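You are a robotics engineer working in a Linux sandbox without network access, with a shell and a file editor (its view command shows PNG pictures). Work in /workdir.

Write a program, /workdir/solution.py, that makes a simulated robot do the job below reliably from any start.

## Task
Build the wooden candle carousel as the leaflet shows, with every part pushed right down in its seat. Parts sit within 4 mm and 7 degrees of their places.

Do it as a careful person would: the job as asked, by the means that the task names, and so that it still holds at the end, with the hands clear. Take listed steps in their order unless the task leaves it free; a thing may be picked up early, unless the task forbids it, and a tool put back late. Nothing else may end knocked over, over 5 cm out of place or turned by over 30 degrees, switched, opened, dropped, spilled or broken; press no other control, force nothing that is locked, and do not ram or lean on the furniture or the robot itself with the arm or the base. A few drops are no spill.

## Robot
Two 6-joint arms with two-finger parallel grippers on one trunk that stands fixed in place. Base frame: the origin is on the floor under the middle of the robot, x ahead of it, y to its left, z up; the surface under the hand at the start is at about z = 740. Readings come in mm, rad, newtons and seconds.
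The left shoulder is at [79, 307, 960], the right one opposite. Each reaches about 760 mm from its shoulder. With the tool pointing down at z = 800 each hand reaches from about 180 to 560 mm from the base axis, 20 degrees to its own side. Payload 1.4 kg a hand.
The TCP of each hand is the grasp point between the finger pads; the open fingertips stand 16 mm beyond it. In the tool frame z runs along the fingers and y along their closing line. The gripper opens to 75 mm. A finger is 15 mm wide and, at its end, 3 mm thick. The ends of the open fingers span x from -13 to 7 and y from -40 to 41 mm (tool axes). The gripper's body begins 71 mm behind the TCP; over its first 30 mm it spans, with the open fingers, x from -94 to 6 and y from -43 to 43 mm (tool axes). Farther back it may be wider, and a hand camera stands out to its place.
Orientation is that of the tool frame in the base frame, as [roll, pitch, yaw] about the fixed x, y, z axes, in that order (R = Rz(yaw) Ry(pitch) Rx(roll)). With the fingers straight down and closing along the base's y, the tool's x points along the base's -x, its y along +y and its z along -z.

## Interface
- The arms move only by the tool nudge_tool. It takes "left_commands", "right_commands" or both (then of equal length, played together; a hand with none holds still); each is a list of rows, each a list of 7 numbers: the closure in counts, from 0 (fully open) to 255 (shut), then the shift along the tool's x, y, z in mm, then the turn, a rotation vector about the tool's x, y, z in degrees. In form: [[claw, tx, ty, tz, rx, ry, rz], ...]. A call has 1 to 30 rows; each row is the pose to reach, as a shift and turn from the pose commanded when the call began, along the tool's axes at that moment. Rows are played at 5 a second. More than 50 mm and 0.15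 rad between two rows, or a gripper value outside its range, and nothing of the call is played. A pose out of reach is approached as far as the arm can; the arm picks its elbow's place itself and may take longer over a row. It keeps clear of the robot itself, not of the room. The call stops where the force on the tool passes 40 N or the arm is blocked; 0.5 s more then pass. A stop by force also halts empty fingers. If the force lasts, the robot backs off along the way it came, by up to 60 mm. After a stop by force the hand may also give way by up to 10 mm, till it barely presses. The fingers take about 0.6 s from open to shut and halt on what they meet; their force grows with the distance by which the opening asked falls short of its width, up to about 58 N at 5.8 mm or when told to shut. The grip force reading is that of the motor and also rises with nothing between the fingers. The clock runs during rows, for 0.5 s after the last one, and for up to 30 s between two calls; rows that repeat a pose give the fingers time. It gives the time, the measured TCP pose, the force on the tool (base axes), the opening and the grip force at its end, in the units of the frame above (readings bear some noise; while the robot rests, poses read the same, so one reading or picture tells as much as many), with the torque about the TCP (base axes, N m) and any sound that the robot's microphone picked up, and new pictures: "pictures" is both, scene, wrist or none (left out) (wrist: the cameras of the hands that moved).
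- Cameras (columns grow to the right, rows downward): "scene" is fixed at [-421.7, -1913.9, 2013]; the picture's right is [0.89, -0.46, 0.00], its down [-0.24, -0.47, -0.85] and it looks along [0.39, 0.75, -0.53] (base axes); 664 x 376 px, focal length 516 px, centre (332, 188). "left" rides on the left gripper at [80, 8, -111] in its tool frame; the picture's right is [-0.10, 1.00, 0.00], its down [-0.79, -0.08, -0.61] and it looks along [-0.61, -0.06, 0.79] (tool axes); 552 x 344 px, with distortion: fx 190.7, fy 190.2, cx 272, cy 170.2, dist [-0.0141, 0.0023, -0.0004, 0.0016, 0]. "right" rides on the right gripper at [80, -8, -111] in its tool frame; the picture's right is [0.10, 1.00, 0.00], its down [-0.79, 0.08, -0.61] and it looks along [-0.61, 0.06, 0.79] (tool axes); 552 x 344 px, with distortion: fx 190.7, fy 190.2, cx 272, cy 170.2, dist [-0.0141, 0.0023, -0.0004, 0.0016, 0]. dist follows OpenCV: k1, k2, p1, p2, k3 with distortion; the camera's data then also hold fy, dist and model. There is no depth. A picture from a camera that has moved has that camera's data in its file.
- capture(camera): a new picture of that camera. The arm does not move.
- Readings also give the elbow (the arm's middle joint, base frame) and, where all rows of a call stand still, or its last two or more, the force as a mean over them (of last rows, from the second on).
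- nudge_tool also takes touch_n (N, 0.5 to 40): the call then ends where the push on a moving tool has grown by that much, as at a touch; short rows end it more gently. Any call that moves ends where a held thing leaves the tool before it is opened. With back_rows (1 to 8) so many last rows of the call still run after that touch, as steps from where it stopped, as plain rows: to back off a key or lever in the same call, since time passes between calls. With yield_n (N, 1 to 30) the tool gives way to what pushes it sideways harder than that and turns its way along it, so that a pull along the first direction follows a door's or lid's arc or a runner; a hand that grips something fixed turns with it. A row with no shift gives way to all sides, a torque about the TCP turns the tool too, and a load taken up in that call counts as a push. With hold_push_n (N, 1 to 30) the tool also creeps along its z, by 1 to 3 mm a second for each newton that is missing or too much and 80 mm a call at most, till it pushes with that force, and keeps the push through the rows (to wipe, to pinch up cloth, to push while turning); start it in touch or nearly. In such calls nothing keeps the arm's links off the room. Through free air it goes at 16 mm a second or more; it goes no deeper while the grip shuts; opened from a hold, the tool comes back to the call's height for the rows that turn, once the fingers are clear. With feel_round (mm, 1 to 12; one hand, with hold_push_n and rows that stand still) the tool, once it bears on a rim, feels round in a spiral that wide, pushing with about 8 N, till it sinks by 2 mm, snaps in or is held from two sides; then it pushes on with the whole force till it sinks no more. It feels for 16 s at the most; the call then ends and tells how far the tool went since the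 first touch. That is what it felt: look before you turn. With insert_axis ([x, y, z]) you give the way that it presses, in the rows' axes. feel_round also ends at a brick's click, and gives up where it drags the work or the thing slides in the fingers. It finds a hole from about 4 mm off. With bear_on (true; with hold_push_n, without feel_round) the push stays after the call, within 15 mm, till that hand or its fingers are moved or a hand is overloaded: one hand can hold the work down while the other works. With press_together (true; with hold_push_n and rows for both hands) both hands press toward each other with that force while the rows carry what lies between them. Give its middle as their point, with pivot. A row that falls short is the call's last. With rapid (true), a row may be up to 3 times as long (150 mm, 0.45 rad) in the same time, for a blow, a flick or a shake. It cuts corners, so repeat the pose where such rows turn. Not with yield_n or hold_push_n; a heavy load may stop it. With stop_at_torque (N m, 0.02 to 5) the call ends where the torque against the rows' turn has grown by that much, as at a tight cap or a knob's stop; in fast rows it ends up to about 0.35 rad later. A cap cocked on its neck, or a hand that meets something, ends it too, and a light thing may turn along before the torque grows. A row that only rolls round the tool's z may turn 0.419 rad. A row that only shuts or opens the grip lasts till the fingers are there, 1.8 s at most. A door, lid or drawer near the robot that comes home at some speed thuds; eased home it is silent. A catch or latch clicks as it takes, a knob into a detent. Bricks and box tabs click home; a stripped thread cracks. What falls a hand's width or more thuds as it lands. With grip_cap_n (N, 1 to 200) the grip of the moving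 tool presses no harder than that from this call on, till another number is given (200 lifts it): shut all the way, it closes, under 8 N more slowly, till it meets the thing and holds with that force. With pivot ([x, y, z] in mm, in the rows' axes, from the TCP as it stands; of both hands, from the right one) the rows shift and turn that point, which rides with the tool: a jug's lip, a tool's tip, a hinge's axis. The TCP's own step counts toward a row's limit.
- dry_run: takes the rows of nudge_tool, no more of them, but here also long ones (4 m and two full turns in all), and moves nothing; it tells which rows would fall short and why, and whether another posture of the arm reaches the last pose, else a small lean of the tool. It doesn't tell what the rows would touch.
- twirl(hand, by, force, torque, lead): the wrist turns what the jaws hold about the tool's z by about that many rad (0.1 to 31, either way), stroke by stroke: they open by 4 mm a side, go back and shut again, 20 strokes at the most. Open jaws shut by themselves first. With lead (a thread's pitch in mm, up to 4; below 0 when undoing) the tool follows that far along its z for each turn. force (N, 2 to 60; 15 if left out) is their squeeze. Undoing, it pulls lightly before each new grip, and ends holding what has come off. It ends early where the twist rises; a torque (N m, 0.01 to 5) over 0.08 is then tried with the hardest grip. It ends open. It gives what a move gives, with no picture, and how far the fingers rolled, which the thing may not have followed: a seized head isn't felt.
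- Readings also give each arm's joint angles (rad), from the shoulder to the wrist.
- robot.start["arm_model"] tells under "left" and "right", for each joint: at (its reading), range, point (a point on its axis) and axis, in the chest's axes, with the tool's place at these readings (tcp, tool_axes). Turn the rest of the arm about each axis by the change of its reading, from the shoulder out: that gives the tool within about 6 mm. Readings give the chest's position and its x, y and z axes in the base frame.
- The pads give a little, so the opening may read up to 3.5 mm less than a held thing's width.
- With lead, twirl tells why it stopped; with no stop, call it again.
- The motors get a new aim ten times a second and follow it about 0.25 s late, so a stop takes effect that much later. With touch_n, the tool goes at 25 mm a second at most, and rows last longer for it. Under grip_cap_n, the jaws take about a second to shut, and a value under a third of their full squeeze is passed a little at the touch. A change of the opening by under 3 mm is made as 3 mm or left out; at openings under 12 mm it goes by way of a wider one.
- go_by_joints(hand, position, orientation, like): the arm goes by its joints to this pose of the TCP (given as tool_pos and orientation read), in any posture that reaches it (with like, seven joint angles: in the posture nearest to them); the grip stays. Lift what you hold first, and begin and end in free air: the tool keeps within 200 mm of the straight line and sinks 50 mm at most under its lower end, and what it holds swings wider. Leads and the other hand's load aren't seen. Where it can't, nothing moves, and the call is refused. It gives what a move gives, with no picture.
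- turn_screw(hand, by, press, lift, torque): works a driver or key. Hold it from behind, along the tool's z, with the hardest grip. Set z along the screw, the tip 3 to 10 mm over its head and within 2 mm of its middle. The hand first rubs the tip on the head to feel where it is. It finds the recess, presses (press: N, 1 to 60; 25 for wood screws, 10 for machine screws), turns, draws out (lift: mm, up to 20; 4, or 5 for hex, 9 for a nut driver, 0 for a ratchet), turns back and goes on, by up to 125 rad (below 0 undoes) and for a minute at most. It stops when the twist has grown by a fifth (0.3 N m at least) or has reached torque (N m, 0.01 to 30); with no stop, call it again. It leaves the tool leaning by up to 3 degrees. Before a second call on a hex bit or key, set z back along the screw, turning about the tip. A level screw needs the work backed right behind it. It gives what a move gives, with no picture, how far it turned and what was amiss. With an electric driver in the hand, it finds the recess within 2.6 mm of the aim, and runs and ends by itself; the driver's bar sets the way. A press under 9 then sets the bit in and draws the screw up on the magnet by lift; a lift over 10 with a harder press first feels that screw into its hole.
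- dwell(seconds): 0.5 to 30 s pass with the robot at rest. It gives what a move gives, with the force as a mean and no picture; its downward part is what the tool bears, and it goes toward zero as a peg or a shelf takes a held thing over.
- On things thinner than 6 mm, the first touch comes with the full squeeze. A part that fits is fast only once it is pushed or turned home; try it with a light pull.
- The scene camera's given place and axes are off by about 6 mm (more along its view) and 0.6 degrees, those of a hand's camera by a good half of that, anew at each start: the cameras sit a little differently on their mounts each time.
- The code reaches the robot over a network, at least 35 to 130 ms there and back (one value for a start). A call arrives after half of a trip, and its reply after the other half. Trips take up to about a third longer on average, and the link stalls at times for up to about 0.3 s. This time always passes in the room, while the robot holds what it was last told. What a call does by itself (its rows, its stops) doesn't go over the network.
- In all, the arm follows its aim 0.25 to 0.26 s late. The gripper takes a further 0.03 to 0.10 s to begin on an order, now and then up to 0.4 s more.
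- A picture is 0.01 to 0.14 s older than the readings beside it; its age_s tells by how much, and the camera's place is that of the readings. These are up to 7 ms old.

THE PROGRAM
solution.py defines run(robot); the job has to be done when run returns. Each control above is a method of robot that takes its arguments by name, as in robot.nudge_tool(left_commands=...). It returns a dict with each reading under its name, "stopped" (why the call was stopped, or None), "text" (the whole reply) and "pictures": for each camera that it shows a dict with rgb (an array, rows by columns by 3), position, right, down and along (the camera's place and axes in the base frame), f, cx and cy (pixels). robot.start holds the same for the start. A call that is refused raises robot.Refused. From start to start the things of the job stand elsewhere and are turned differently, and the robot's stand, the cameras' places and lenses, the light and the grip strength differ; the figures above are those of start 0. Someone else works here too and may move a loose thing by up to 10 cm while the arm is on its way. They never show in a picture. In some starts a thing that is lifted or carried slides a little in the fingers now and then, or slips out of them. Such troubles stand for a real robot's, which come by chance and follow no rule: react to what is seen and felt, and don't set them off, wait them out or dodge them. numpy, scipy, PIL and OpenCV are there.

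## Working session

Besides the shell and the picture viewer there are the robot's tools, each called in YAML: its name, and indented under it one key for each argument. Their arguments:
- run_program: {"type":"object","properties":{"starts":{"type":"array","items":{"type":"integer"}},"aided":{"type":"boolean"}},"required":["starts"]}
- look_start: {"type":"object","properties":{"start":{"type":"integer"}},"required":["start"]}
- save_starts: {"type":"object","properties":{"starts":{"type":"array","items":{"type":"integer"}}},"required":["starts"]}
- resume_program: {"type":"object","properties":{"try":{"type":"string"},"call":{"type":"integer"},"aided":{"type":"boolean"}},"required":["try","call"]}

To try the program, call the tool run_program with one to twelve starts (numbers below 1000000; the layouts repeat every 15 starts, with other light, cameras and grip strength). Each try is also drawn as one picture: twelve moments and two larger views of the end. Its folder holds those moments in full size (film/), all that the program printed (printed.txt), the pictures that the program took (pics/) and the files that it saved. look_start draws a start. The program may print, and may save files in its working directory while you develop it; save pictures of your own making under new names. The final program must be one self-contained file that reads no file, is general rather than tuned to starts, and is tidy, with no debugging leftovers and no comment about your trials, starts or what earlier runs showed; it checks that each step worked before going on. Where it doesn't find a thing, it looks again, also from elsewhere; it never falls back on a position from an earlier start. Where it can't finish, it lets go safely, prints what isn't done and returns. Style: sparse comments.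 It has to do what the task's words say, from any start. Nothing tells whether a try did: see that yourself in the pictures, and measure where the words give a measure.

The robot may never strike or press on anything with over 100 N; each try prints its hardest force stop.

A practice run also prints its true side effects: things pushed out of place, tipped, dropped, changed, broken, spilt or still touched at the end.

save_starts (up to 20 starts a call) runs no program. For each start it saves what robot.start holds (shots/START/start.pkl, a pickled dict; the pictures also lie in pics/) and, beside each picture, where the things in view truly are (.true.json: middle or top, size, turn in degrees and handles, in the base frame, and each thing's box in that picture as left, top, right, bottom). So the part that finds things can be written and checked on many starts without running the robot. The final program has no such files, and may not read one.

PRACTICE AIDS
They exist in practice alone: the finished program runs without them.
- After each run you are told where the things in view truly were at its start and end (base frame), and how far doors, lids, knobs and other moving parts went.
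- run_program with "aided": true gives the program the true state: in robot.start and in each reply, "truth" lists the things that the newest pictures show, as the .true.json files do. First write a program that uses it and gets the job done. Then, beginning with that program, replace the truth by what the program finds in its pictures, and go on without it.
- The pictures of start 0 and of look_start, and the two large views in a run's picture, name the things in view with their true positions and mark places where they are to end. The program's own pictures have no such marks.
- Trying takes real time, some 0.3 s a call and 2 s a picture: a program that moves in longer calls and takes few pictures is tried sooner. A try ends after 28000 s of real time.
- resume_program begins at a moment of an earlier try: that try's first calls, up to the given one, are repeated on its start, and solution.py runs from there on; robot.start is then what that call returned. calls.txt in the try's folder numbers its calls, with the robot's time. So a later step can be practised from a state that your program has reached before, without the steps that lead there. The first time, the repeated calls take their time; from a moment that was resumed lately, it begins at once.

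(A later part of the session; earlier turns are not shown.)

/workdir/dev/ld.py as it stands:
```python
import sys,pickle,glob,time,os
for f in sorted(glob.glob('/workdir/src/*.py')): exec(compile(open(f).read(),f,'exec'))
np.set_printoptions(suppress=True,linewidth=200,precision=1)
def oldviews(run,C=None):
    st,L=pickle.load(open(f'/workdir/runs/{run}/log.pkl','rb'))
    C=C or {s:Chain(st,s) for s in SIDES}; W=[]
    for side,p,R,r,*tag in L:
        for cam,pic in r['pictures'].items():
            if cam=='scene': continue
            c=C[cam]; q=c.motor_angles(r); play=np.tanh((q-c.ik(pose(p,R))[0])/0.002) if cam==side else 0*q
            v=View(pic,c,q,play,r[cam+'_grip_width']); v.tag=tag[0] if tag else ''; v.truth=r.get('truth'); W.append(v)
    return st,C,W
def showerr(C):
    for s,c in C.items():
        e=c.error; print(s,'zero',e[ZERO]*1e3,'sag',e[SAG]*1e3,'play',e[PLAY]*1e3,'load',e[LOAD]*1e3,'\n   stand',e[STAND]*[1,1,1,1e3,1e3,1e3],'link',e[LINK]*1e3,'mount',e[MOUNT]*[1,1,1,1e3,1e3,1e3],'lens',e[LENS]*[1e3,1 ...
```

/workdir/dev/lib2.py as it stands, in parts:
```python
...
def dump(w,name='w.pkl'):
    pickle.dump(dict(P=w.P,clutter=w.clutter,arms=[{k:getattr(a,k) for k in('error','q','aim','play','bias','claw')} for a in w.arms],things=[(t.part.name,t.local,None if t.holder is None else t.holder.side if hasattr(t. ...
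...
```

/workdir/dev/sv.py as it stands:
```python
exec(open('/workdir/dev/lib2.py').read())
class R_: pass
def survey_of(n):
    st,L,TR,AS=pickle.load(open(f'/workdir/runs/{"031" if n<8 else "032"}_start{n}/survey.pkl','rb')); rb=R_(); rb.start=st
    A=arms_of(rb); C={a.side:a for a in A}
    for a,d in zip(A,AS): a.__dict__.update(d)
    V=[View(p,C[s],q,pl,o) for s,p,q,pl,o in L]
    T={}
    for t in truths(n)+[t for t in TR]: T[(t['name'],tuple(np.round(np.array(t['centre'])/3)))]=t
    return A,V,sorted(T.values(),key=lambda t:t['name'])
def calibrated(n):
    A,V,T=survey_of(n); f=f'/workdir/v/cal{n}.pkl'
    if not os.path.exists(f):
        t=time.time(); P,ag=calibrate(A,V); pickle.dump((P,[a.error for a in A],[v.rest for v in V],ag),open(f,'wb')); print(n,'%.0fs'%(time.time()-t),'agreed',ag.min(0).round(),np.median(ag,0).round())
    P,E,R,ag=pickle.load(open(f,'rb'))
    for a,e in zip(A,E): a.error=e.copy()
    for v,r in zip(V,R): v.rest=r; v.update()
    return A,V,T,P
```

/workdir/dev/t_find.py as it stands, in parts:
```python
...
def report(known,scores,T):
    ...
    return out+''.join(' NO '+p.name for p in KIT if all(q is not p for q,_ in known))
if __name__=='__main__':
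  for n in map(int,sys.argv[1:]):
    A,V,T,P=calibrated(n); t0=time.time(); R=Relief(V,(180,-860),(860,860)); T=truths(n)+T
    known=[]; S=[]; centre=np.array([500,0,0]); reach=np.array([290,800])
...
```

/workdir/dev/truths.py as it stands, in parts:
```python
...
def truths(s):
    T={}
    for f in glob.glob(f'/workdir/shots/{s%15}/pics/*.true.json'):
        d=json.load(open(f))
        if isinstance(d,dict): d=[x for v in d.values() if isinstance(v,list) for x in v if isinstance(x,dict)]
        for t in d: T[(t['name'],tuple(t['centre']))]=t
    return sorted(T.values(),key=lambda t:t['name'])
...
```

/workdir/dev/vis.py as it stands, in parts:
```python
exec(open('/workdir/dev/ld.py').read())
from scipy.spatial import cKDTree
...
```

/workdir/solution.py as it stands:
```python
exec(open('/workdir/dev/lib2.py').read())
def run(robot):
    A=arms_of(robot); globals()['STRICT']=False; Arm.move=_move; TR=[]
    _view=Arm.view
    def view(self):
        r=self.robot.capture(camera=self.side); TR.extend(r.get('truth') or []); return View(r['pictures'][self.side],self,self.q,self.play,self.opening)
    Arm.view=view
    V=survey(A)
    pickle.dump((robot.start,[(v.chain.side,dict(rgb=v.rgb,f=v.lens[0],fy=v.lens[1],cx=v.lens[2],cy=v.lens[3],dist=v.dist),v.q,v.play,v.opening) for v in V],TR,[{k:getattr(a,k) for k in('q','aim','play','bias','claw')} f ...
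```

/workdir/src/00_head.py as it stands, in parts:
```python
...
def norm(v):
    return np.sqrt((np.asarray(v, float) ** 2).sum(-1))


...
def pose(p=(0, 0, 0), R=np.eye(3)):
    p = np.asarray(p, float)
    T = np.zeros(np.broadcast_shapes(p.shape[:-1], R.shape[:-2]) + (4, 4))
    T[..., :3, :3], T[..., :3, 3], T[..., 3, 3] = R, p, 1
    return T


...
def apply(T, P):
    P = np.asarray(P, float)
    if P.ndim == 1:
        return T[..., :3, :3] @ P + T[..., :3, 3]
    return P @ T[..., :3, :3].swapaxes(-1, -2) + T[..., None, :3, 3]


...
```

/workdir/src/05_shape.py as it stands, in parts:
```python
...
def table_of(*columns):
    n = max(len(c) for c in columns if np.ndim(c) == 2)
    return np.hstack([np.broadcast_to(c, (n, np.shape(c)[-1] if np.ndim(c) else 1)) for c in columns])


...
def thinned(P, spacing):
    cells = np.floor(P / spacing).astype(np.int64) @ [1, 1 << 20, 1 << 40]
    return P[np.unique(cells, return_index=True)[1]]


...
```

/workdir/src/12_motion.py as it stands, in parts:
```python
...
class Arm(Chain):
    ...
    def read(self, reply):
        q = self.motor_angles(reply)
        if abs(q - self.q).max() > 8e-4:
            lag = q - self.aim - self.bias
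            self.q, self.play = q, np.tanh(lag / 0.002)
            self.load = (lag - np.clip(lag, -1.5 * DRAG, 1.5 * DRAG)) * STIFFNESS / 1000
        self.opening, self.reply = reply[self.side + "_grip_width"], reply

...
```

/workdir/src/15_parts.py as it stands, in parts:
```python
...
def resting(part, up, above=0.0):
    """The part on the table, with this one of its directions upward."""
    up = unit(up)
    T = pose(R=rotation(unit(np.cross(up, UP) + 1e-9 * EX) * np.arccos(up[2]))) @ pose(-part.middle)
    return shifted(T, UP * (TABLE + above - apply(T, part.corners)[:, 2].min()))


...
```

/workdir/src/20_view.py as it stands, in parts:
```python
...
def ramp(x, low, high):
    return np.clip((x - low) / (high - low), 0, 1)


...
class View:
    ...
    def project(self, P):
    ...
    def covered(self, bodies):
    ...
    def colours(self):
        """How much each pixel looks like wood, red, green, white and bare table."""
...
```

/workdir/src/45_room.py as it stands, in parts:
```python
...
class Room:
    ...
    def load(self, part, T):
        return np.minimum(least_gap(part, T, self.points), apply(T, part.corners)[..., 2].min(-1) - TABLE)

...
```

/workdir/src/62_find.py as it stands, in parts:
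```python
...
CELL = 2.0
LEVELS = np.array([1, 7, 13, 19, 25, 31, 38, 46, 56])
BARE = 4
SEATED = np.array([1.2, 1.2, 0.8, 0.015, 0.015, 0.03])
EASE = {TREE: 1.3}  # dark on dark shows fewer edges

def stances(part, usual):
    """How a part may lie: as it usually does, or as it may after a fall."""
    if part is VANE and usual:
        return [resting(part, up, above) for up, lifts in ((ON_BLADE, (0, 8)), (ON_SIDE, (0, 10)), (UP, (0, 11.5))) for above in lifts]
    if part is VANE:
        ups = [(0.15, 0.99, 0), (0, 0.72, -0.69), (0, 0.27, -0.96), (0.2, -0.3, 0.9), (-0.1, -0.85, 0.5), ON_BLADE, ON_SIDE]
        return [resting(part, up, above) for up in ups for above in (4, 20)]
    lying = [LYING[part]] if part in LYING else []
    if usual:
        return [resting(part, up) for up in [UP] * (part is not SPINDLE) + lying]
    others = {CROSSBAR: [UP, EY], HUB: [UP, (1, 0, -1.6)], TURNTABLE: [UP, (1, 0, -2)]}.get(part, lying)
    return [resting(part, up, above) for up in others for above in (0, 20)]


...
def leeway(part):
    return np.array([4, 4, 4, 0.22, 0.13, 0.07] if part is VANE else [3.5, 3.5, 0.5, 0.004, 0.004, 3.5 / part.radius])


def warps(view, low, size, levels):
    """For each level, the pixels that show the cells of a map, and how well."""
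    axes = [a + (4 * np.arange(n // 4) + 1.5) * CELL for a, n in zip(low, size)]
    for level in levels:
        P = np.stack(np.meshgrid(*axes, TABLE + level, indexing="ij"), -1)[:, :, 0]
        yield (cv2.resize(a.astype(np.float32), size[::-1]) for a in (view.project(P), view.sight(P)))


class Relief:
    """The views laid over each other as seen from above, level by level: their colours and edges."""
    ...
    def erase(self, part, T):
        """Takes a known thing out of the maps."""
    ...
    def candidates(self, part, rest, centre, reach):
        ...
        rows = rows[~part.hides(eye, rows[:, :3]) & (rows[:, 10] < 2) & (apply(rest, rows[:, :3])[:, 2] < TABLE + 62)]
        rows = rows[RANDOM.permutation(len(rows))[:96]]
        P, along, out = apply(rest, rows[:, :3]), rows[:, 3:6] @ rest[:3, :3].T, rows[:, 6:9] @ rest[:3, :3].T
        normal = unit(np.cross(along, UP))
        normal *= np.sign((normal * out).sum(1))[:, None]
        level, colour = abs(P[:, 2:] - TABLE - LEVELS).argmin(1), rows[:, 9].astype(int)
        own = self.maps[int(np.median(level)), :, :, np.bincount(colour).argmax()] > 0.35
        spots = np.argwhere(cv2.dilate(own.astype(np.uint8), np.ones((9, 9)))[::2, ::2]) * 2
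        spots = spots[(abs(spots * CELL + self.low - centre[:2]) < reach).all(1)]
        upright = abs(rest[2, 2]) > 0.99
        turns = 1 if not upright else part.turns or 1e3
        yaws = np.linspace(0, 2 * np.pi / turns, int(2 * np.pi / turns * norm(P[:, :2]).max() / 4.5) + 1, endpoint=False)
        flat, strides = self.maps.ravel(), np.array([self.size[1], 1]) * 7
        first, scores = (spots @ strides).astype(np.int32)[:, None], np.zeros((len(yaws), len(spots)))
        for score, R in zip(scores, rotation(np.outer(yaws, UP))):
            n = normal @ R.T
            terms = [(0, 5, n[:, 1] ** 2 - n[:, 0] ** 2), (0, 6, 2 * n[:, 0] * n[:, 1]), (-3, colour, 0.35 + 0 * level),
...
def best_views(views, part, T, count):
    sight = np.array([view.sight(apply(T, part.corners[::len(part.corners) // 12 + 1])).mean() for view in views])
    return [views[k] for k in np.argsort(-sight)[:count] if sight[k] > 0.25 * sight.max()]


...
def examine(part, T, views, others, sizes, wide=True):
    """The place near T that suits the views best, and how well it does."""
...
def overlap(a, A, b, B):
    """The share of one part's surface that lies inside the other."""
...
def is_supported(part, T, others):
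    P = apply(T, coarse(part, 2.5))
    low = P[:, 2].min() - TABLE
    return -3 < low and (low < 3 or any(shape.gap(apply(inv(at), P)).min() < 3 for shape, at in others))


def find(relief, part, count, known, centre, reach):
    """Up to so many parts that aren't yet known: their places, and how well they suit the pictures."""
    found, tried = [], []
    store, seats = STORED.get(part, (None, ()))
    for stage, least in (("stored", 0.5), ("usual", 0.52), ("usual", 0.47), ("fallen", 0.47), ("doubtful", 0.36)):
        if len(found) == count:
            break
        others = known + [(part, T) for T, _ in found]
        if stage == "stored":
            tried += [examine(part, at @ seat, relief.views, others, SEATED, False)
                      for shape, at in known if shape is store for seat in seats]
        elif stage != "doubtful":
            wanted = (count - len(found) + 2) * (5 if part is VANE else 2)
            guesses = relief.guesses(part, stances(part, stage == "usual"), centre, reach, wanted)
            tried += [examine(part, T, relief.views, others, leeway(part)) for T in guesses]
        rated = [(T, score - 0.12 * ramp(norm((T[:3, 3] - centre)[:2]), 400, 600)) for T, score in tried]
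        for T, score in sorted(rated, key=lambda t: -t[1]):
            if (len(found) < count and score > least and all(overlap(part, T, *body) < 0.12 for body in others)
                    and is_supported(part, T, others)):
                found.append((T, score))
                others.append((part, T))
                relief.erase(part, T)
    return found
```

View /workdir/v/a.png

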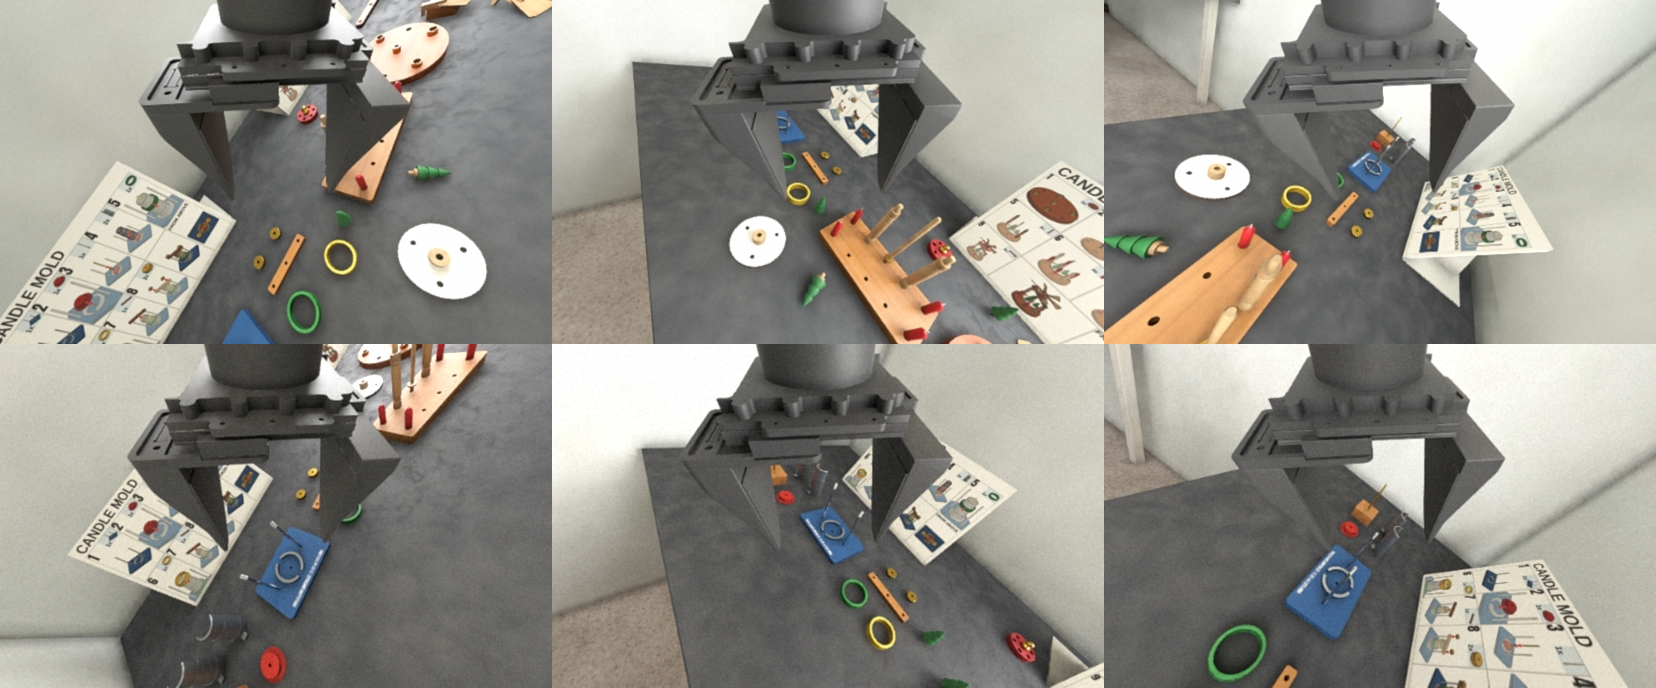

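```bash
cd /workdir; export OMP_NUM_THREADS=1 OPENBLAS_NUM_THREADS=1
python3 - <<'E'
p='src/62_find.py'; s=open(p).read()
s=s.replace('''    others = {CROSSBAR: [UP, EY], HUB: [UP, (1, 0, -1.6)], TURNTABLE: [UP, (1, 0, -2)]}.get(part, lying)
    return [resting(part, up, above) for up in others for above in (0, 20)]''','''    others = {CROSSBAR: [UP, EY], HUB: [UP, (1, 0, -1.6)], TURNTABLE: [UP, (1, 0, -2)]}.get(part, lying)
    return [resting(part, up, above) for up in others for above in (0, 20)]''')
s=s.replace("spots = spots[(abs(spots * CELL + self.low - centre[:2]) < reach).all(1)]","spots = spots[norm(spots * CELL + self.low - centre[:2]) < reach]")
a=s.index('def find(')
s=s[:a]+'''def find(relief, part, count, known, centre, reach):
    """Up to so many parts that aren't yet known: their places, and how well they suit the pictures."""
    found, tried = [], []
    store, seats = STORED.get(part, (None, ()))
    for stage, least in (("stored", 0.5 if part is VANE else 0.38), ("usual", 0.52), ("usual", 0.47), ("fallen", 0.47), ("", 0.36)):
        if len(found) == count:
            break
        others = known + [(part, T) for T, _ in found]
        if stage == "stored":
            tried += [examine(part, at @ seat, relief.views, others, SEATED, False) for shape, at in known if shape is store
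                      for seat in seats if norm(apply(at @ seat, part.middle)[:2] - centre[:2]) < reach]
        elif stage and stances(part, stage == "usual"):
            wanted = (count - len(found) + 2) * (5 if part is VANE else 2)
            guesses = relief.guesses(part, stances(part, stage == "usual"), centre, reach, wanted)
            tried += [examine(part, T, relief.views, others, leeway(part)) for T in guesses]
        rated = [(T, score - 0.12 * ramp(norm((T[:3, 3] - centre)[:2]), 300, 500)) for T, score in tried]
        for T, score in sorted(rated, key=lambda t: -t[1]):
            if (len(found) < count and score > least and all(overlap(part, T, *body) < 0.12 for body in others)
                    and is_supported(part, T, others)):
                found.append((T, score))
                others.append((part, T))
                relief.erase(part, T)
    return found


def find_kit(views, known, wanted):
    """Looks all over the table for the parts that are wanted besides the known ones."""
    relief, found = Relief(views, *WORKPLACE), []
    for body in known:
        relief.erase(*body)
    for part, count in wanted.items():
        bodies = known + [(p, T) for p, T, _ in found]
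        beside = BASE if part in (RACK, BOARD) else BOARD if part in (VANE, CROSSBAR) else RACK
        centre = next((T[:3, 3] for p, T in bodies if p is beside), np.array([480, 0, TABLE]))
        for reach in (460, 2000):
            more = find(relief, part, count, bodies, centre, reach) if count else []
            found += [(part, T, score) for T, score in more]
            bodies, count = bodies + [(part, T) for T, _ in more], count - len(more)
    return found


def find_clutter(views, known):
    """Points on all else that stands on the table. The wider a thing, the taller it is taken to be."""
    low, size = np.array([200.0, -900.0]), (360, 900)
    total = np.full((*size, 3), [0, 0.01, 0.01], np.float32)
    for view in views:
        (uv, sight), = warps(view, low, size, [4])
        open_to_view = cv2.erode(view.clear_of_hand * (1 - view.covered(known)), np.ones((5, 5)))
        seen = cv2.remap(np.dstack([view.colours[..., WHITE:], 255 * open_to_view]), uv, None, cv2.INTER_LINEAR) / 255
        total += seen * (seen[..., 2] * cv2.erode(sight, np.ones((7, 7))))[..., None]
    white, bare = np.moveaxis(total[..., :2] / total[..., 2:], -1, 0)
    taken = (bare < 0.3).astype(np.uint8)
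    for part, T in known:
        for corners in part.hulls:
            rim = cv2.convexHull(((apply(T, corners)[:, :2] - low) / CELL)[:, ::-1].round().astype(np.int32))
            cv2.polylines(cv2.fillConvexPoly(taken, rim, 0), [rim], True, 0, 8)
    taken = cv2.morphologyEx(cv2.morphologyEx(taken, cv2.MORPH_OPEN, np.ones((2, 2))), cv2.MORPH_CLOSE, np.ones((5, 5)))
    patches, count = ndimage.label(taken)
    sheets = np.r_[False, ndimage.sum_labels(white, patches, np.arange(count) + 1) * CELL ** 2 > 8000][patches]
    height = np.maximum(np.minimum(2.5 * ndimage.distance_transform_edt(taken, CELL) + 12 * taken, 150),
                        np.minimum(3.2 * ndimage.distance_transform_edt(sheets, (CELL, 4 * CELL)), 270))
    points = []
    for z in range(6, 270, 8):
        shell = (height > z) & (cv2.erode(height, np.ones((3, 3))) <= z + 8)
        points.append(thinned(table_of(np.argwhere(shell) * CELL + low, TABLE + z), 6 + z / 20))
    return np.concatenate(points)
'''
s=s.replace('BARE = 4\n','BARE = 4\nWORKPLACE = (180, -860), (860, 860)\n')
open(p,'w').write(s)
p='dev/t_find.py'; s=open(p).read()
a=s.index("    A,V,T,P=calibrated(n)")
s=s[:a]+'''    A,V,T,P=calibrated(n); t0=time.time(); T=truths(n)+T
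    F=find_kit(V,[],KIT); known=[(p,pl) for p,pl,s in F]; S=[s for *_,s in F]; t1=time.time(); C=find_clutter(V,known)
    import resource
    print(n,report(known,S,T),'%.0fs %.0fs'%(t1-t0,time.time()-t1),len(C),resource.getrusage(0).ru_maxrss>>10,'MB',flush=True); pickle.dump([(p.name,T) for p,T in known],open(f'v/found{n}.pkl','wb')); pickle.dump(C,open(f'v/clutter{n}.pkl','wb'))
'''
open(p,'w').write(s)
E
(timeout 560 python3 dev/t_find.py 0 1 2 3 4 5 6 > /tmp/f1.txt 2>&1 &  timeout 560 python3 dev/t_find.py 13 12 11 8 9 10 14 7 > /tmp/f2.txt 2>&1; wait); cat /tmp/f1.txt /tmp/f2.txt
```

```text
0 g-1.1 bas 62 rac 68 boa 50 spi 64 pil 58 49 can 73 73 70 68 tur 68 hub 74 tre 62 56 52 cro 68 van MISSING 55 51 59 55 45 97s 1s 15879 506 MB
1 g-0.5 bas 68 rac 74 boa 67 spi 73 pil 62 60 can 83 80 79 78 tur 70 hub 79 tre 83 78 77 cro 88 van 59 56 75 59 50 46 46s 1s 15050 506 MB
2 g0.2 bas 69 rac 80 boa 69 spi 67 pil 70 61 can 86 81 80 80 tur 73 hub 75 tre 79 67 66 cro 81 van 77 71 66 59 57 57 26s 1s 13168 506 MB
3 g0.1 bas 70 rac 70 boa 65 spi 64 pil 54 53 can 73 73 70 68 tur 72 hub 62 tre 68 55 54 cro 78 van 76 63 62 62 61 52 27s 1s 16059 506 MB
4 g-0.5 bas 73 rac 70 boa 61 spi 71 pil 58 56 can 76 76 76 73 tur 75 hub 74 tre 77 70 65 cro 63 van 73 68 65 57 55 41[BAD [ 571. -524.  755.] e[-20.  23.  -1.] y4 t18] 43s 1s 14260 506 MB
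5 g-1.3 bas 66 rac 72 boa 53 spi 70 pil 62 56 can 78 76 74 73 tur 68 hub 74 tre 69 64 62 cro 72 van 50 50 65 57 49 52 47s 1s 13790 506 MB
6 g2.2 bas 72 rac 76 boa 66 spi 62 pil 62 56 can 82 82 81 78 tur 75 hub 73 tre 76 73 70 cro 86 van 78 70 56 55 49 50 47s 1s 11573 506 MB
13 g-0.2 bas 68 rac 70 boa 68 spi 71 pil 56 53 can 76 76 74 73 tur 68 hub 68 tre 68 59 58 cro 62 van 58 66 59 57 53 48 34s 1s 15655 464 MB
12 g-0.2 bas 62 rac 60 boa 61 spi 55 pil 47 45 can 72 71 70 67 tur 67 hub 64 tre 72 57 55 cro 57 van 62 56 53 52 46 40 46s 1s 16182 475 MB
11 g-0.8 bas 74 rac 77 boa 54 spi 73 pil 53 48 can 77 77 76 76 tur 72 hub 74 tre 75 73 60 cro 72 van 54 76 75 75 68 58 28s 1s 16643 476 MB
8 g0.3 bas 72 rac 75 boa 72 spi 74 pil 59 59 can 81 80 76 72 tur 69 hub 75 tre 68 66 65 cro 62 van 64 61 58 56 54 62 49s 1s 15934 482 MB
9 g1.2 bas 73 rac 66 boa 66 spi 62 pil 59 55 can 79 76 75 74 tur 78 hub 75 tre 75 70 67 cro 83 van 78 70 66 63 59 53 28s 1s 17864 488 MB
10 g-0.2 bas 64 rac 73 boa 62 spi 58 pil 58 53 can 77 77 77 75 tur 67 hub 75 tre 81 72 59 cro 63 van 67 63 59 51 50 45 50s 1s 15555 504 MB
14 g-0.3 bas 69 rac 78 boa 72 spi 65 pil 65 64 can 82 79 79 78 tur 75 hub 78 tre 84 82 66 cro 85 van 74 67 64 59 58 56 30s 1s 18251 504 MB
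7 g-1.3 bas 68 rac 70 boa 70 spi 63 pil 50 48 can 78 74 70 69 tur 65 hub 71 tre 77 75 55 cro 79 van 68 65 60 58 54 52 36s 1s 14665 504 MB
```

```bash
cd /workdir; ls runs | tr '\n' ' '; ls runs/021_start7 | head -40; ls runs/028_start7
```

```text
002_start1 003_start7 004_start12 004_start7 005_start12 006_start12 007_start12 008_start7 009_start7 010_start7 011_start7 012_start7 013_start7 014_start7 015_start7 016_start22 016_start37 016_start52 016_start7 017_start7 018_start7 019_start7 020_start7 021_start7 022_start7 023_start7 024_start7 025_start7 026_start7 027_start7 028_start7 029_start7 030_start7 031_start0 031_start1 031_start2 031_start3 031_start4 031_start5 031_start6 031_start7 032_start10 032_start11 032_start12 032_start13 032_start14 032_start8 032_start9 calls.txt
film
film.png
o00_pre.png
o01_held.png
o02_hover.png
o03_tilt.png
o04_in.png
o05_seated.png
o06_pre.png
o07_held.png
o08_hover.png
o09_tilt.png
o10_in.png
o11_seated.png
o12_pre.png
o13_held.png
o14_hover.png
o15_tilt.png
o16_in.png
o17_seated.png
o18_pre.png
o19_held.png
o20_hover.png
o21_tilt.png
o22_in.png
pics
printed.txt
solution.py
w0.pkl
w1.pkl
w2.pkl
calls.txt
film
film.png
o00_pre.png
o01_held.png
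o02_laid.png
o03_pre.png
o04_held.png
o05_hover.png
o06_over.png
o07_in.png
o08_seated.png
pics
printed.txt
solution.py
w1.pkl
w2.pkl
```

```bash
cd /workdir; export OMP_NUM_THREADS=1 OPENBLAS_NUM_THREADS=1
cat > dev/cl.py <<'E'
exec(open('/workdir/dev/ld.py').read())
def topmap(known,C,extra=()):
    im=np.zeros((350,900,3),np.uint8)+40; px=lambda P:np.c_[(900-P[:,1])/2,(880-P[:,0])/2].round().astype(np.int32)
    for P in C[np.argsort(C[:,2])]: cv2.circle(im,tuple(px(P[None])[0]),1,tuple(map(int,cv2.applyColorMap(np.uint8([[min(P[2]-740,255)]]),cv2.COLORMAP_JET)[0,0])),-1)
    for part,T in known:
        for h in part.hulls: cv2.polylines(im,[cv2.convexHull(px(apply(T,h)))],True,(255,255,255),1)
    return im
PARTS={p.name:p for p in KIT}
def found(n): return [(PARTS[a],b) for a,b in pickle.load(open(f'/workdir/v/found{n}.pkl','rb'))],pickle.load(open(f'/workdir/v/clutter{n}.pkl','rb'))
if __name__=='__main__':
    ims=[cv2.putText(topmap(*found(int(n))),n,(5,340),0,.7,(0,255,255)) for n in sys.argv[1:]]
    cv2.imwrite('/workdir/v/a.png',np.vstack([np.hstack(ims[i:i+2]) for i in range(0,len(ims),2)]))
E
python3 dev/cl.py 0 3 4 11 12 13; for r in 015 017 018 019 020 021; do echo "== $r"; sed -n 1,60p runs/${r}_start7/solution.py | cut -c1-420; done 2>/dev/null | head -120
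```

```text
== 015
exec(open('/workdir/dev/lib2.py').read())
def run(robot):
    w=resumed(robot,'/workdir/runs/014_start7/w.pkl'); L,R=w.arms; base=w.all(BASE)[0]; sp=w.all(SPINDLE)[0]; t=w.all(TURNTABLE)[0]
    travel(w,R,viewpoint(w,R,apply(base.place,[0,0,185]),50,5,170))
    g,S=choose(w,L,t,base.place@pose([0,0,43.2]),[(0,0,20)],(54,57),45,(1,0,8),lift=165)
    pick(w,L,t,g,45,40)
    travel(w,L,L.solve(shifted(S,UP*165)@inv(t.local),2)[0]); w.loosen(base,[1,1,0,0,0,.01]); w.loosen(sp,[0,0,0,.005,.005,0]); observe(w,[t,sp],[L.view(),R.view()],'hover')
    rel(w,t,sp,'hover'); note(w,'w1.pkl')
    rim=sp.place@pose([0,0,189])@turn(UP,offset(t.place,sp.place)[5]); y=across(L); x=np.cross(y,UP)
    for err in (0*x,2*x,2*y):
        settle(L,shifted(rim,UP*4+err)@inv(t.local),.6,t.local[:3,3],4); rel(w,t,sp,'straight hover')
        press(L,t,[shifted(rim,-UP*z+err) for z in (-2,0,2,4,6,8)],[-UP*1]*6); rel(w,t,sp,'   down'); press(L,t,ramp_to(t.place,shifted(rim,UP*8),5),[UP*0]*5)
    for u,err in ((y,1.5*x),(x,1.5*y)):
        print('u',u,'err',err); tilted_in(w,L,t,sp,rim,u,.14,2,3.9,15,err,Fz=2,Fu=.4,Fend=2,sg=-1); observe(w,[t,sp],[R.view()],'in'); rel(w,t,sp,'  seen')
        if u is y: press(L,t,ramp_to(t.place,shifted(rim,UP*8),8),[UP*0]*8)
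    note(w,'w2.pkl')
    if (inv(sp.place)@t.place)[2,3]<180:
        E=shifted(rim,-UP*150); press(L,t,ramp_to(t.place,E,20)+[E]*2,[UP*0]*20+[-UP*3]*2); rel(w,t,sp,'bottom'); release(w,L,t,sp,45); note(w,'w3.pkl')
== 017
exec(open('/workdir/dev/lib2.py').read())
def run(robot):
    w=resumed(robot,'/workdir/runs/015_start7/w3.pkl'); L,R=w.arms; base=w.all(BASE)[0]; sp=w.all(SPINDLE)[0]; tt=w.all(TURNTABLE)[0]
    w.hand_over(tt,base); w.loosen(tt,[.5,.5,1,.01,.01,.05]); w.loosen(sp,[0,0,0,.01,.01,0]); w.loosen(base,[1,1,0,0,0,.01]); free=list(TREE_HOLES)
    travel(w,L,viewpoint(w,L,apply(base.place,[0,0,55]),-70,40,190)); observe(w,[tt,sp,base],[L.view()],'look'); rel(w,tt,base,'tt')
    for k,(t,z) in enumerate(zip(w.all(TREE),(35,27,50))):
        near=R.points[0]; ang=lambda h: wrap(np.arctan2(*(near-tt.place[:3,3])[1::-1])-np.arctan2(*((tt.place@h)[:3,3]-tt.place[:3,3])[1::-1]))
        i=int(np.argmin([abs(ang(h)) for h in free])); h=free.pop(i); print('TREE',z,'hole off by',ang(h)/DEG)
        for _ in range(2):
            if abs(ang(h))>.4: spin(w,R,sp,165,np.clip(ang(h),-1.8,1.8),[tt])
        seat=tt.place@h@pose([0,0,-8]); g,S=choose(w,R,t,seat,[(0,0,z)],(25,35,45,52),42,lift=40); pick(w,R,t,g,42,30,20)
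        travel(w,R,R.solve(shifted(S,UP*25)@inv(t.local),2)[0]); w.loosen(t,[.5,.1,.5,.01,.03,0],g[:3,3]); observe(w,[t,tt],[R.view(),L.view()],'hover')
        rim=tt.place@h@turn(UP,offset(t.place,tt.place@h)[5]); u=unit((tt.place[:3,3]-rim[:3,3])*[1,1,0])
        tilted_in(w,R,t,tt,rim,u,.17,1.6,3.15,8,Fz=2,Fu=.5,Fend=6,look=[R,L]); observe(w,[t,tt],[R.view()],'in'); rel(w,t,tt,'  seen',tt.place@h,u)
        release(w,R,t,tt,42); note(w,f'w{k}.pkl')
== 018
exec(open('/workdir/dev/lib2.py').read())
def run(robot):
    w=resumed(robot,'/workdir/runs/015_start7/w3.pkl'); L,R=w.arms; base=w.all(BASE)[0]; sp=w.all(SPINDLE)[0]; tt=w.all(TURNTABLE)[0]
    w.hand_over(tt,base); w.loosen(tt,[.5,.5,1,.01,.01,.05]); w.loosen(sp,[0,0,0,.01,.01,0]); w.loosen(base,[1,1,0,0,0,.01]); free=list(TREE_HOLES)
    travel(w,L,viewpoint(w,L,apply(base.place,[0,0,55]),-70,40,190)); observe(w,[tt,sp,base],[L.view()],'look'); rel(w,tt,base,'tt')
    for k,(t,z) in enumerate(zip(w.all(TREE),(35,27,50))):
        near=R.points[0]; ang=lambda h: wrap(np.arctan2(*(near-tt.place[:3,3])[1::-1])-np.arctan2(*((tt.place@h)[:3,3]-tt.place[:3,3])[1::-1]))
        i=int(np.argmin([abs(ang(h)) for h in free])); h=free.pop(i); print('TREE',z,'hole off by',ang(h)/DEG)
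        for _ in range(2):
            if abs(ang(h))>.4: spin(w,R,sp,165,np.clip(ang(h),-1.8,1.8),[tt])
        seat=tt.place@h@pose([0,0,-8]); g,S=choose(w,R,t,seat,[(0,0,z)],(25,35,45,52),42,lift=40); pick(w,R,t,g,42,30,20)
        travel(w,R,R.solve(shifted(S,UP*25)@inv(t.local),2)[0]); w.loosen(t,[.5,.1,.5,.01,.03,0],g[:3,3]); observe(w,[t,tt],[R.view(),L.view()],'hover')
        rim=tt.place@h@turn(UP,offset(t.place,tt.place@h)[5]); u=unit((tt.place[:3,3]-rim[:3,3])*[1,1,0])
        tilted_in(w,R,t,tt,rim,u,.17,1.6,3.15,8,Fz=2,Fu=.5,Fend=6,look=[R,L]); observe(w,[t,tt],[R.view()],'in'); rel(w,t,tt,'  seen',tt.place@h,u)
        release(w,R,t,tt,42); note(w,f'w{k}.pkl')
== 019
exec(open('/workdir/dev/lib2.py').read())
def run(robot):
    A=arms_of(robot); L,R=A; out=[]
    for a in A: sync(a)
    def probe(a,q):
        Q=np.linspace(a.aim,q,31)[1:]; T=inv(a.fk(a.aim))@a.fk(Q)
        r=robot.dry_run(**{a.side+'_commands':np.c_[np.zeros(30),T[:,:3,3],rotvec(T[:,:3,:3])/DEG].tolist()}); out.append((a.side,a.aim.copy(),a.other.q.copy(),Q,r)); return r
    for TL in (pose([420,20,1000])@aimed(-.8,.6),pose([500,-100,1010])@aimed(-.7,1.1),pose([300,60,1000])@aimed(-.6,.1),pose([330,500,1050])@aimed(.8,.3)):
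        R.move(R.path([R.q,R.solve(pose([330,-480,1050])@aimed(-.6,.3))[0]],35)); L.move(L.path([L.q,L.solve(TL)[0]],35)); n=0
        while n<25:
            p=np.array([rng.uniform(100,600),rng.uniform(-350,250),rng.uniform(770,1150)]); q,room=R.solve(pose(p)@aimed(np.arctan2(p[1]+300,p[0]-60)+rng.normal(0,.5),rng.uniform(-.2,1.5)))
            if room>.1: r=probe(R,q); n+=1
        print(r)
    pickle.dump((robot.start,out),open('out.pkl','wb'))
== 020
exec(open('/workdir/dev/lib2.py').read())
def run(robot):
    w=resumed(robot,'/workdir/runs/015_start7/w3.pkl'); L,R=w.arms; base=w.all(BASE)[0]; sp=w.all(SPINDLE)[0]; tt=w.all(TURNTABLE)[0]
    w.hand_over(tt,base); w.loosen(tt,[.5,.5,1,.01,.01,.05]); w.loosen(sp,[0,0,0,.01,.01,0]); w.loosen(base,[1,1,0,0,0,.01]); free=list(TREE_HOLES)
    travel(w,L,viewpoint(w,L,apply(base.place,[0,0,55]),-70,40,190)); observe(w,[tt,sp,base],[L.view()],'look'); rel(w,tt,base,'tt'); park(w,L)
    for k,(t,z) in enumerate(zip(w.all(TREE),(35,27,50))):
        near=R.points[0]; ang=lambda h: wrap(np.arctan2(*(near-tt.place[:3,3])[1::-1])-np.arctan2(*((tt.place@h)[:3,3]-tt.place[:3,3])[1::-1]))
        i=int(np.argmin([abs(ang(h)) for h in free])); h=free.pop(i); print('TREE',z)
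        for _ in range(3):
            if abs(ang(h))>.4: spin(w,R,sp,165,np.clip(ang(h),-1.3,1.3),[tt])
        seat=tt.place@h@pose([0,0,-8]); g,S=choose(w,R,t,seat,[(0,0,z)],(25,35,45,52),42,lift=40); pick(w,R,t,g,42,30,20)
        travel(w,R,R.solve(shifted(S,UP*25)@inv(t.local),2)[0]); w.loosen(t,[.5,.1,.5,.01,.03,0],g[:3,3]); observe(w,[t,tt],[R.view()],'hover')
        rim=tt.place@h@turn(UP,offset(t.place,tt.place@h)[5]); u=unit((tt.place[:3,3]-rim[:3,3])*[1,1,0])
        tilted_in(w,R,t,tt,rim,u,.17,1.6,3.15,8,Fz=2,Fu=.5,Fend=6,look=[R]); observe(w,[t,tt],[R.view()],'in'); rel(w,t,tt,'  seen',tt.place@h,u)
        release(w,R,t,tt,42); note(w,f'w{k}.pkl')
== 021
exec(open('/workdir/dev/lib2.py').read())
def run(robot):
    w=resumed(robot,'/workdir/runs/020_start7/w2.pkl'); L,R=w.arms; base=w.all(BASE)[0]; sp=w.all(SPINDLE)[0]; tt=w.all(TURNTABLE)[0]; rack=w.all(RACK)[0]
    for t in w.all(TREE):
        h=min(TREE_HOLES,key=lambda h:norm((h-t.local)[:2,3])); w.put(t,h@pose([0,0,-7.5]),[.3,.3,.5,.01,.01,0],tt)
    P=sorted(w.all(PILLAR),key=lambda t:t.place[1,3])
    for k,(t,h,z) in enumerate(zip(P,PILLAR_HOLES,(78,95))):
        print('PILLAR',z)
        seat=base.place@h@pose([0,0,-14]); g,S=choose(w,R,t,seat,[(0,0,z)],(25,35,45,52),42,lift=40); pick(w,R,t,g,42,45,40,see=[rack])
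        travel(w,R,R.solve(shifted(S,UP*35)@inv(t.local),2)[0]); w.loosen(t,[.5,.1,.5,.01,.03,0],g[:3,3]); w.loosen(base,[.5,.5,0,0,0,.005]); observe(w,[t,base],[R.view()],'hover')
        rim=base.place@h@turn(UP,offset(t.place,base.place@h)[5]); u=across(R); u=u*np.sign(u@(rim[:3,3]-base.place[:3,3]))
        tilted_in(w,R,t,base,rim,u,.15,2.5,5.6,14,Fz=3,Fu=.7,Fend=(8,20)[k],look=[R]); R.send([R.q-R.bias]*2); observe(w,[t,base],[R.view()],'in'); rel(w,t,base,'  seen',base.place@h,u)
        release(w,R,t,base,42); note(w,f'w{k}.pkl')
    C=sorted(w.all(CANDLE),key=lambda t:t.place[1,3]); H=sorted(CUPS,key=lambda h:-(base.place@h)[0,3])
    for k,(t,h,z) in enumerate(zip(C[:2],H[2:],(45,52))):
        print('CANDLE',z)
        seat=base.place@h@pose([0,0,-10]); g,S=choose(w,R,t,seat,[(0,0,z)],(15,25,35,45,52),38,lift=40); pick(w,R,t,g,38,45,25,see=[rack])
        travel(w,R,R.solve(shifted(S,UP*30)@inv(t.local),2)[0]); w.loosen(t,[.5,.1,.5,.01,.03,0],g[:3,3]); w.loosen(base,[.5,.5,0,0,0,.005]); observe(w,[t,base],[R.view()],'hover')
        rim=base.place@h@turn(UP,offset(t.place,base.place@h)[5]); u=across(R); u=u*np.sign(u@(rim[:3,3]-base.place[:3,3]))
        tilted_in(w,R,t,base,rim,u,.17,2.5,6.85,12,Fz=3,Fu=.7,Fend=(8,20)[k],look=[R]); R.send([R.q-R.bias]*2); observe(w,[t,base],[R.view()],'in'); rel(w,t,base,'  seen',base.place@h,u)
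        release(w,R,t,base,38); note(w,f'w{k+2}.pkl')
```

View /workdir/v/a.png

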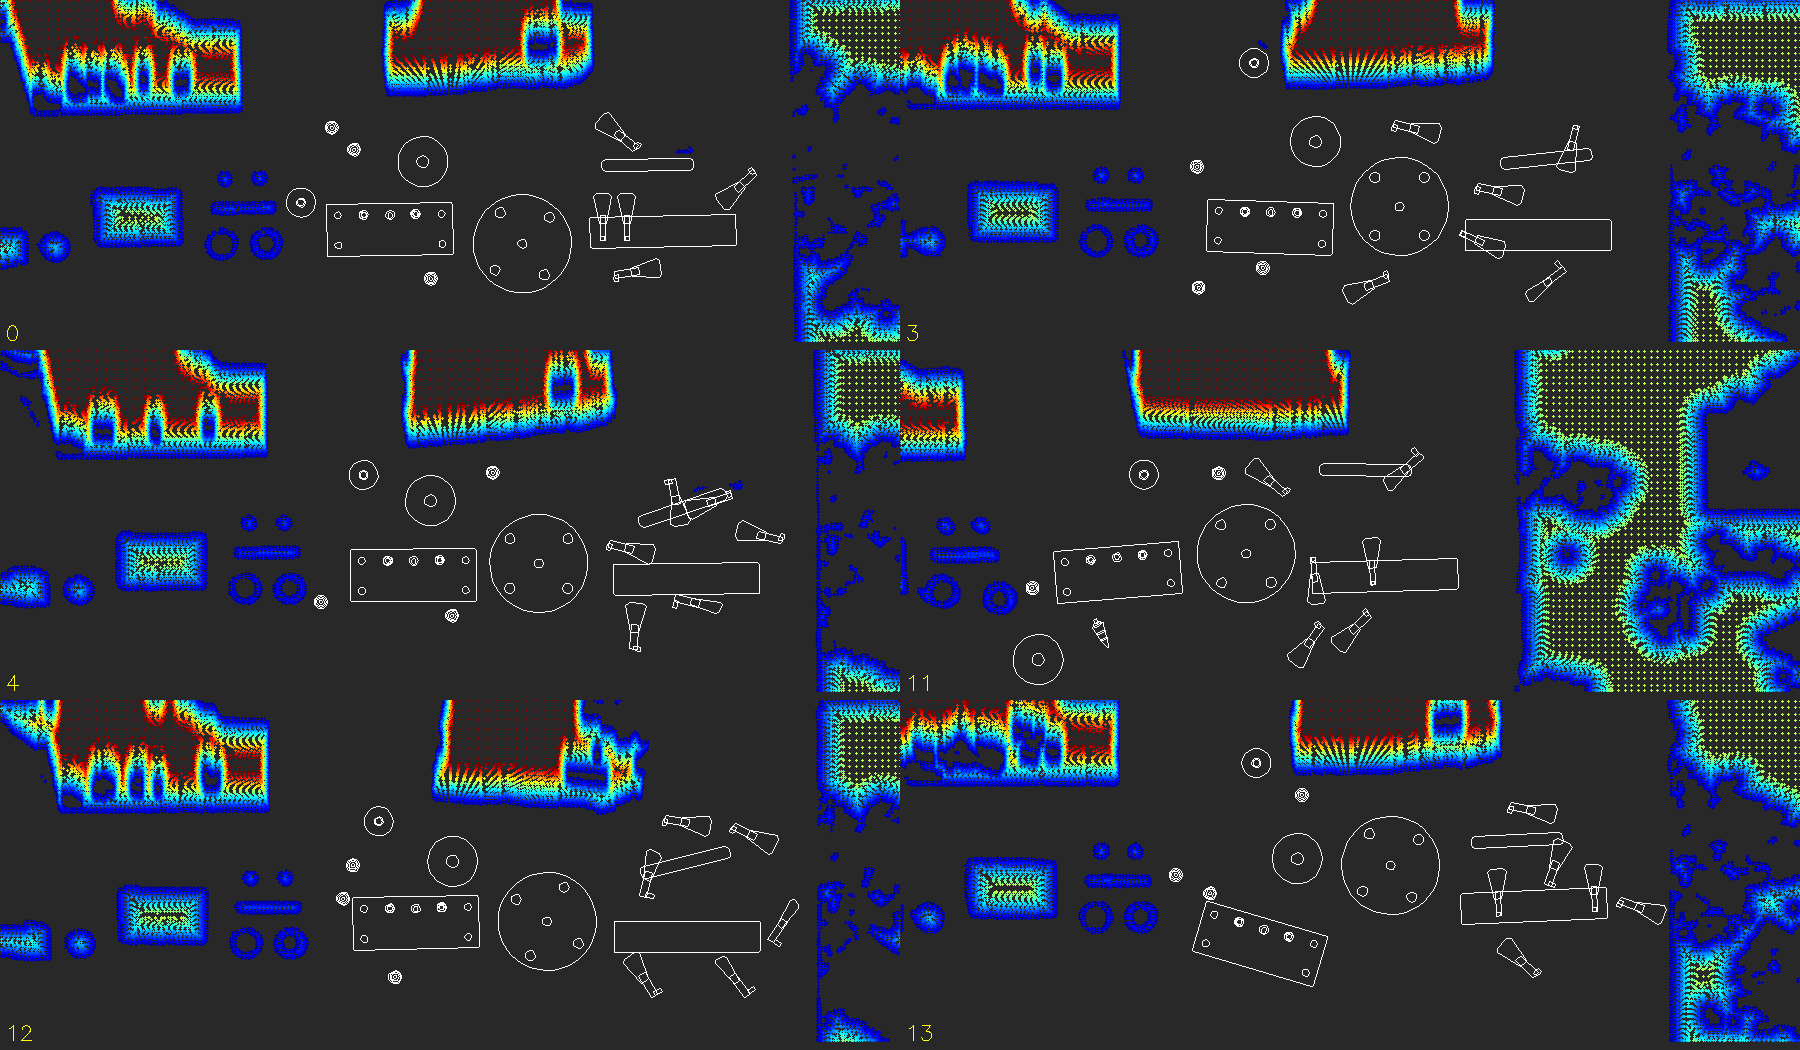

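```bash
cd /workdir; export OMP_NUM_THREADS=1 OPENBLAS_NUM_THREADS=1
cat > /tmp/a.py <<'E'
exec(open('/workdir/dev/sv.py').read())
exec(open('/workdir/dev/cl.py').read().split('\n',1)[1].split("if __name__")[0])
rows=[]
for n in (0,4):
    A,V,T,P=calibrated(n); K,C=found(n); bar=next(T for p,T in K if p is CROSSBAR); end=min((apply(bar,[s*80,0,14]) for s in (1,-1)),key=lambda p:p[1])
    print([(t['centre'],t['yaw'],t['tilt'],t['foot_top_z']) for t in truths(n) if t['name'] in('vane','crossbar')], bar[:3,3])
    B=best_views(V,VANE,pose(end),5); ims=[]
    for v in B:
        u=v.project(end).astype(int); c=np.pad(v.rgb,((60,60),(60,60),(0,0)))[u[1]+10:u[1]+110,u[0]+10:u[0]+110,::-1]; ims.append(cv2.resize(c,(360,360),interpolation=cv2.INTER_CUBIC))
    rows.append(np.hstack(ims+[ims[0]*0]*(5-len(ims))))
cv2.imwrite('v/a.png',np.vstack(rows))
E
python3 /tmp/a.py
```

```text
[([550.0, -400.0, 747.0], -90.0, 0, [740.0, 754.0]), ([448.0, -308.0, 768.0], 0.0, 0, [752.0, 785.0]), ([448.0, -356.0, 768.0], 0.0, 0, [752.0, 785.0]), ([336.0, -376.0, 747.0], -82.0, 32, [714.0, 780.0]), ([503.0, -578.0, 747.0], 131.0, 32, [714.0, 780.0]), ([615.0, -343.0, 747.0], 49.0, 32, [714.0, 780.0]), ([580.0, -488.0, 754.0], 126.0, 30, [728.0, 779.0])] [ 550.7 -394.6  739.7]
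[([561.0, -472.0, 747.0], -72.0, 0, [740.0, 754.0]), ([324.0, -376.0, 747.0], -4.0, 32, [714.0, 780.0]), ([476.0, -367.0, 747.0], -105.0, 33, [714.0, 780.0]), ([507.0, -627.0, 747.0], 75.0, 32, [714.0, 780.0]), ([591.0, -547.0, 756.0], 104.0, 0, [740.0, 773.0]), ([364.0, -499.0, 751.0], -105.0, 86, [726.0, 777.0]), ([572.0, -457.0, 753.0], -170.0, 31, [726.0, 779.0])] [ 565.  -464.7  739.7]
```

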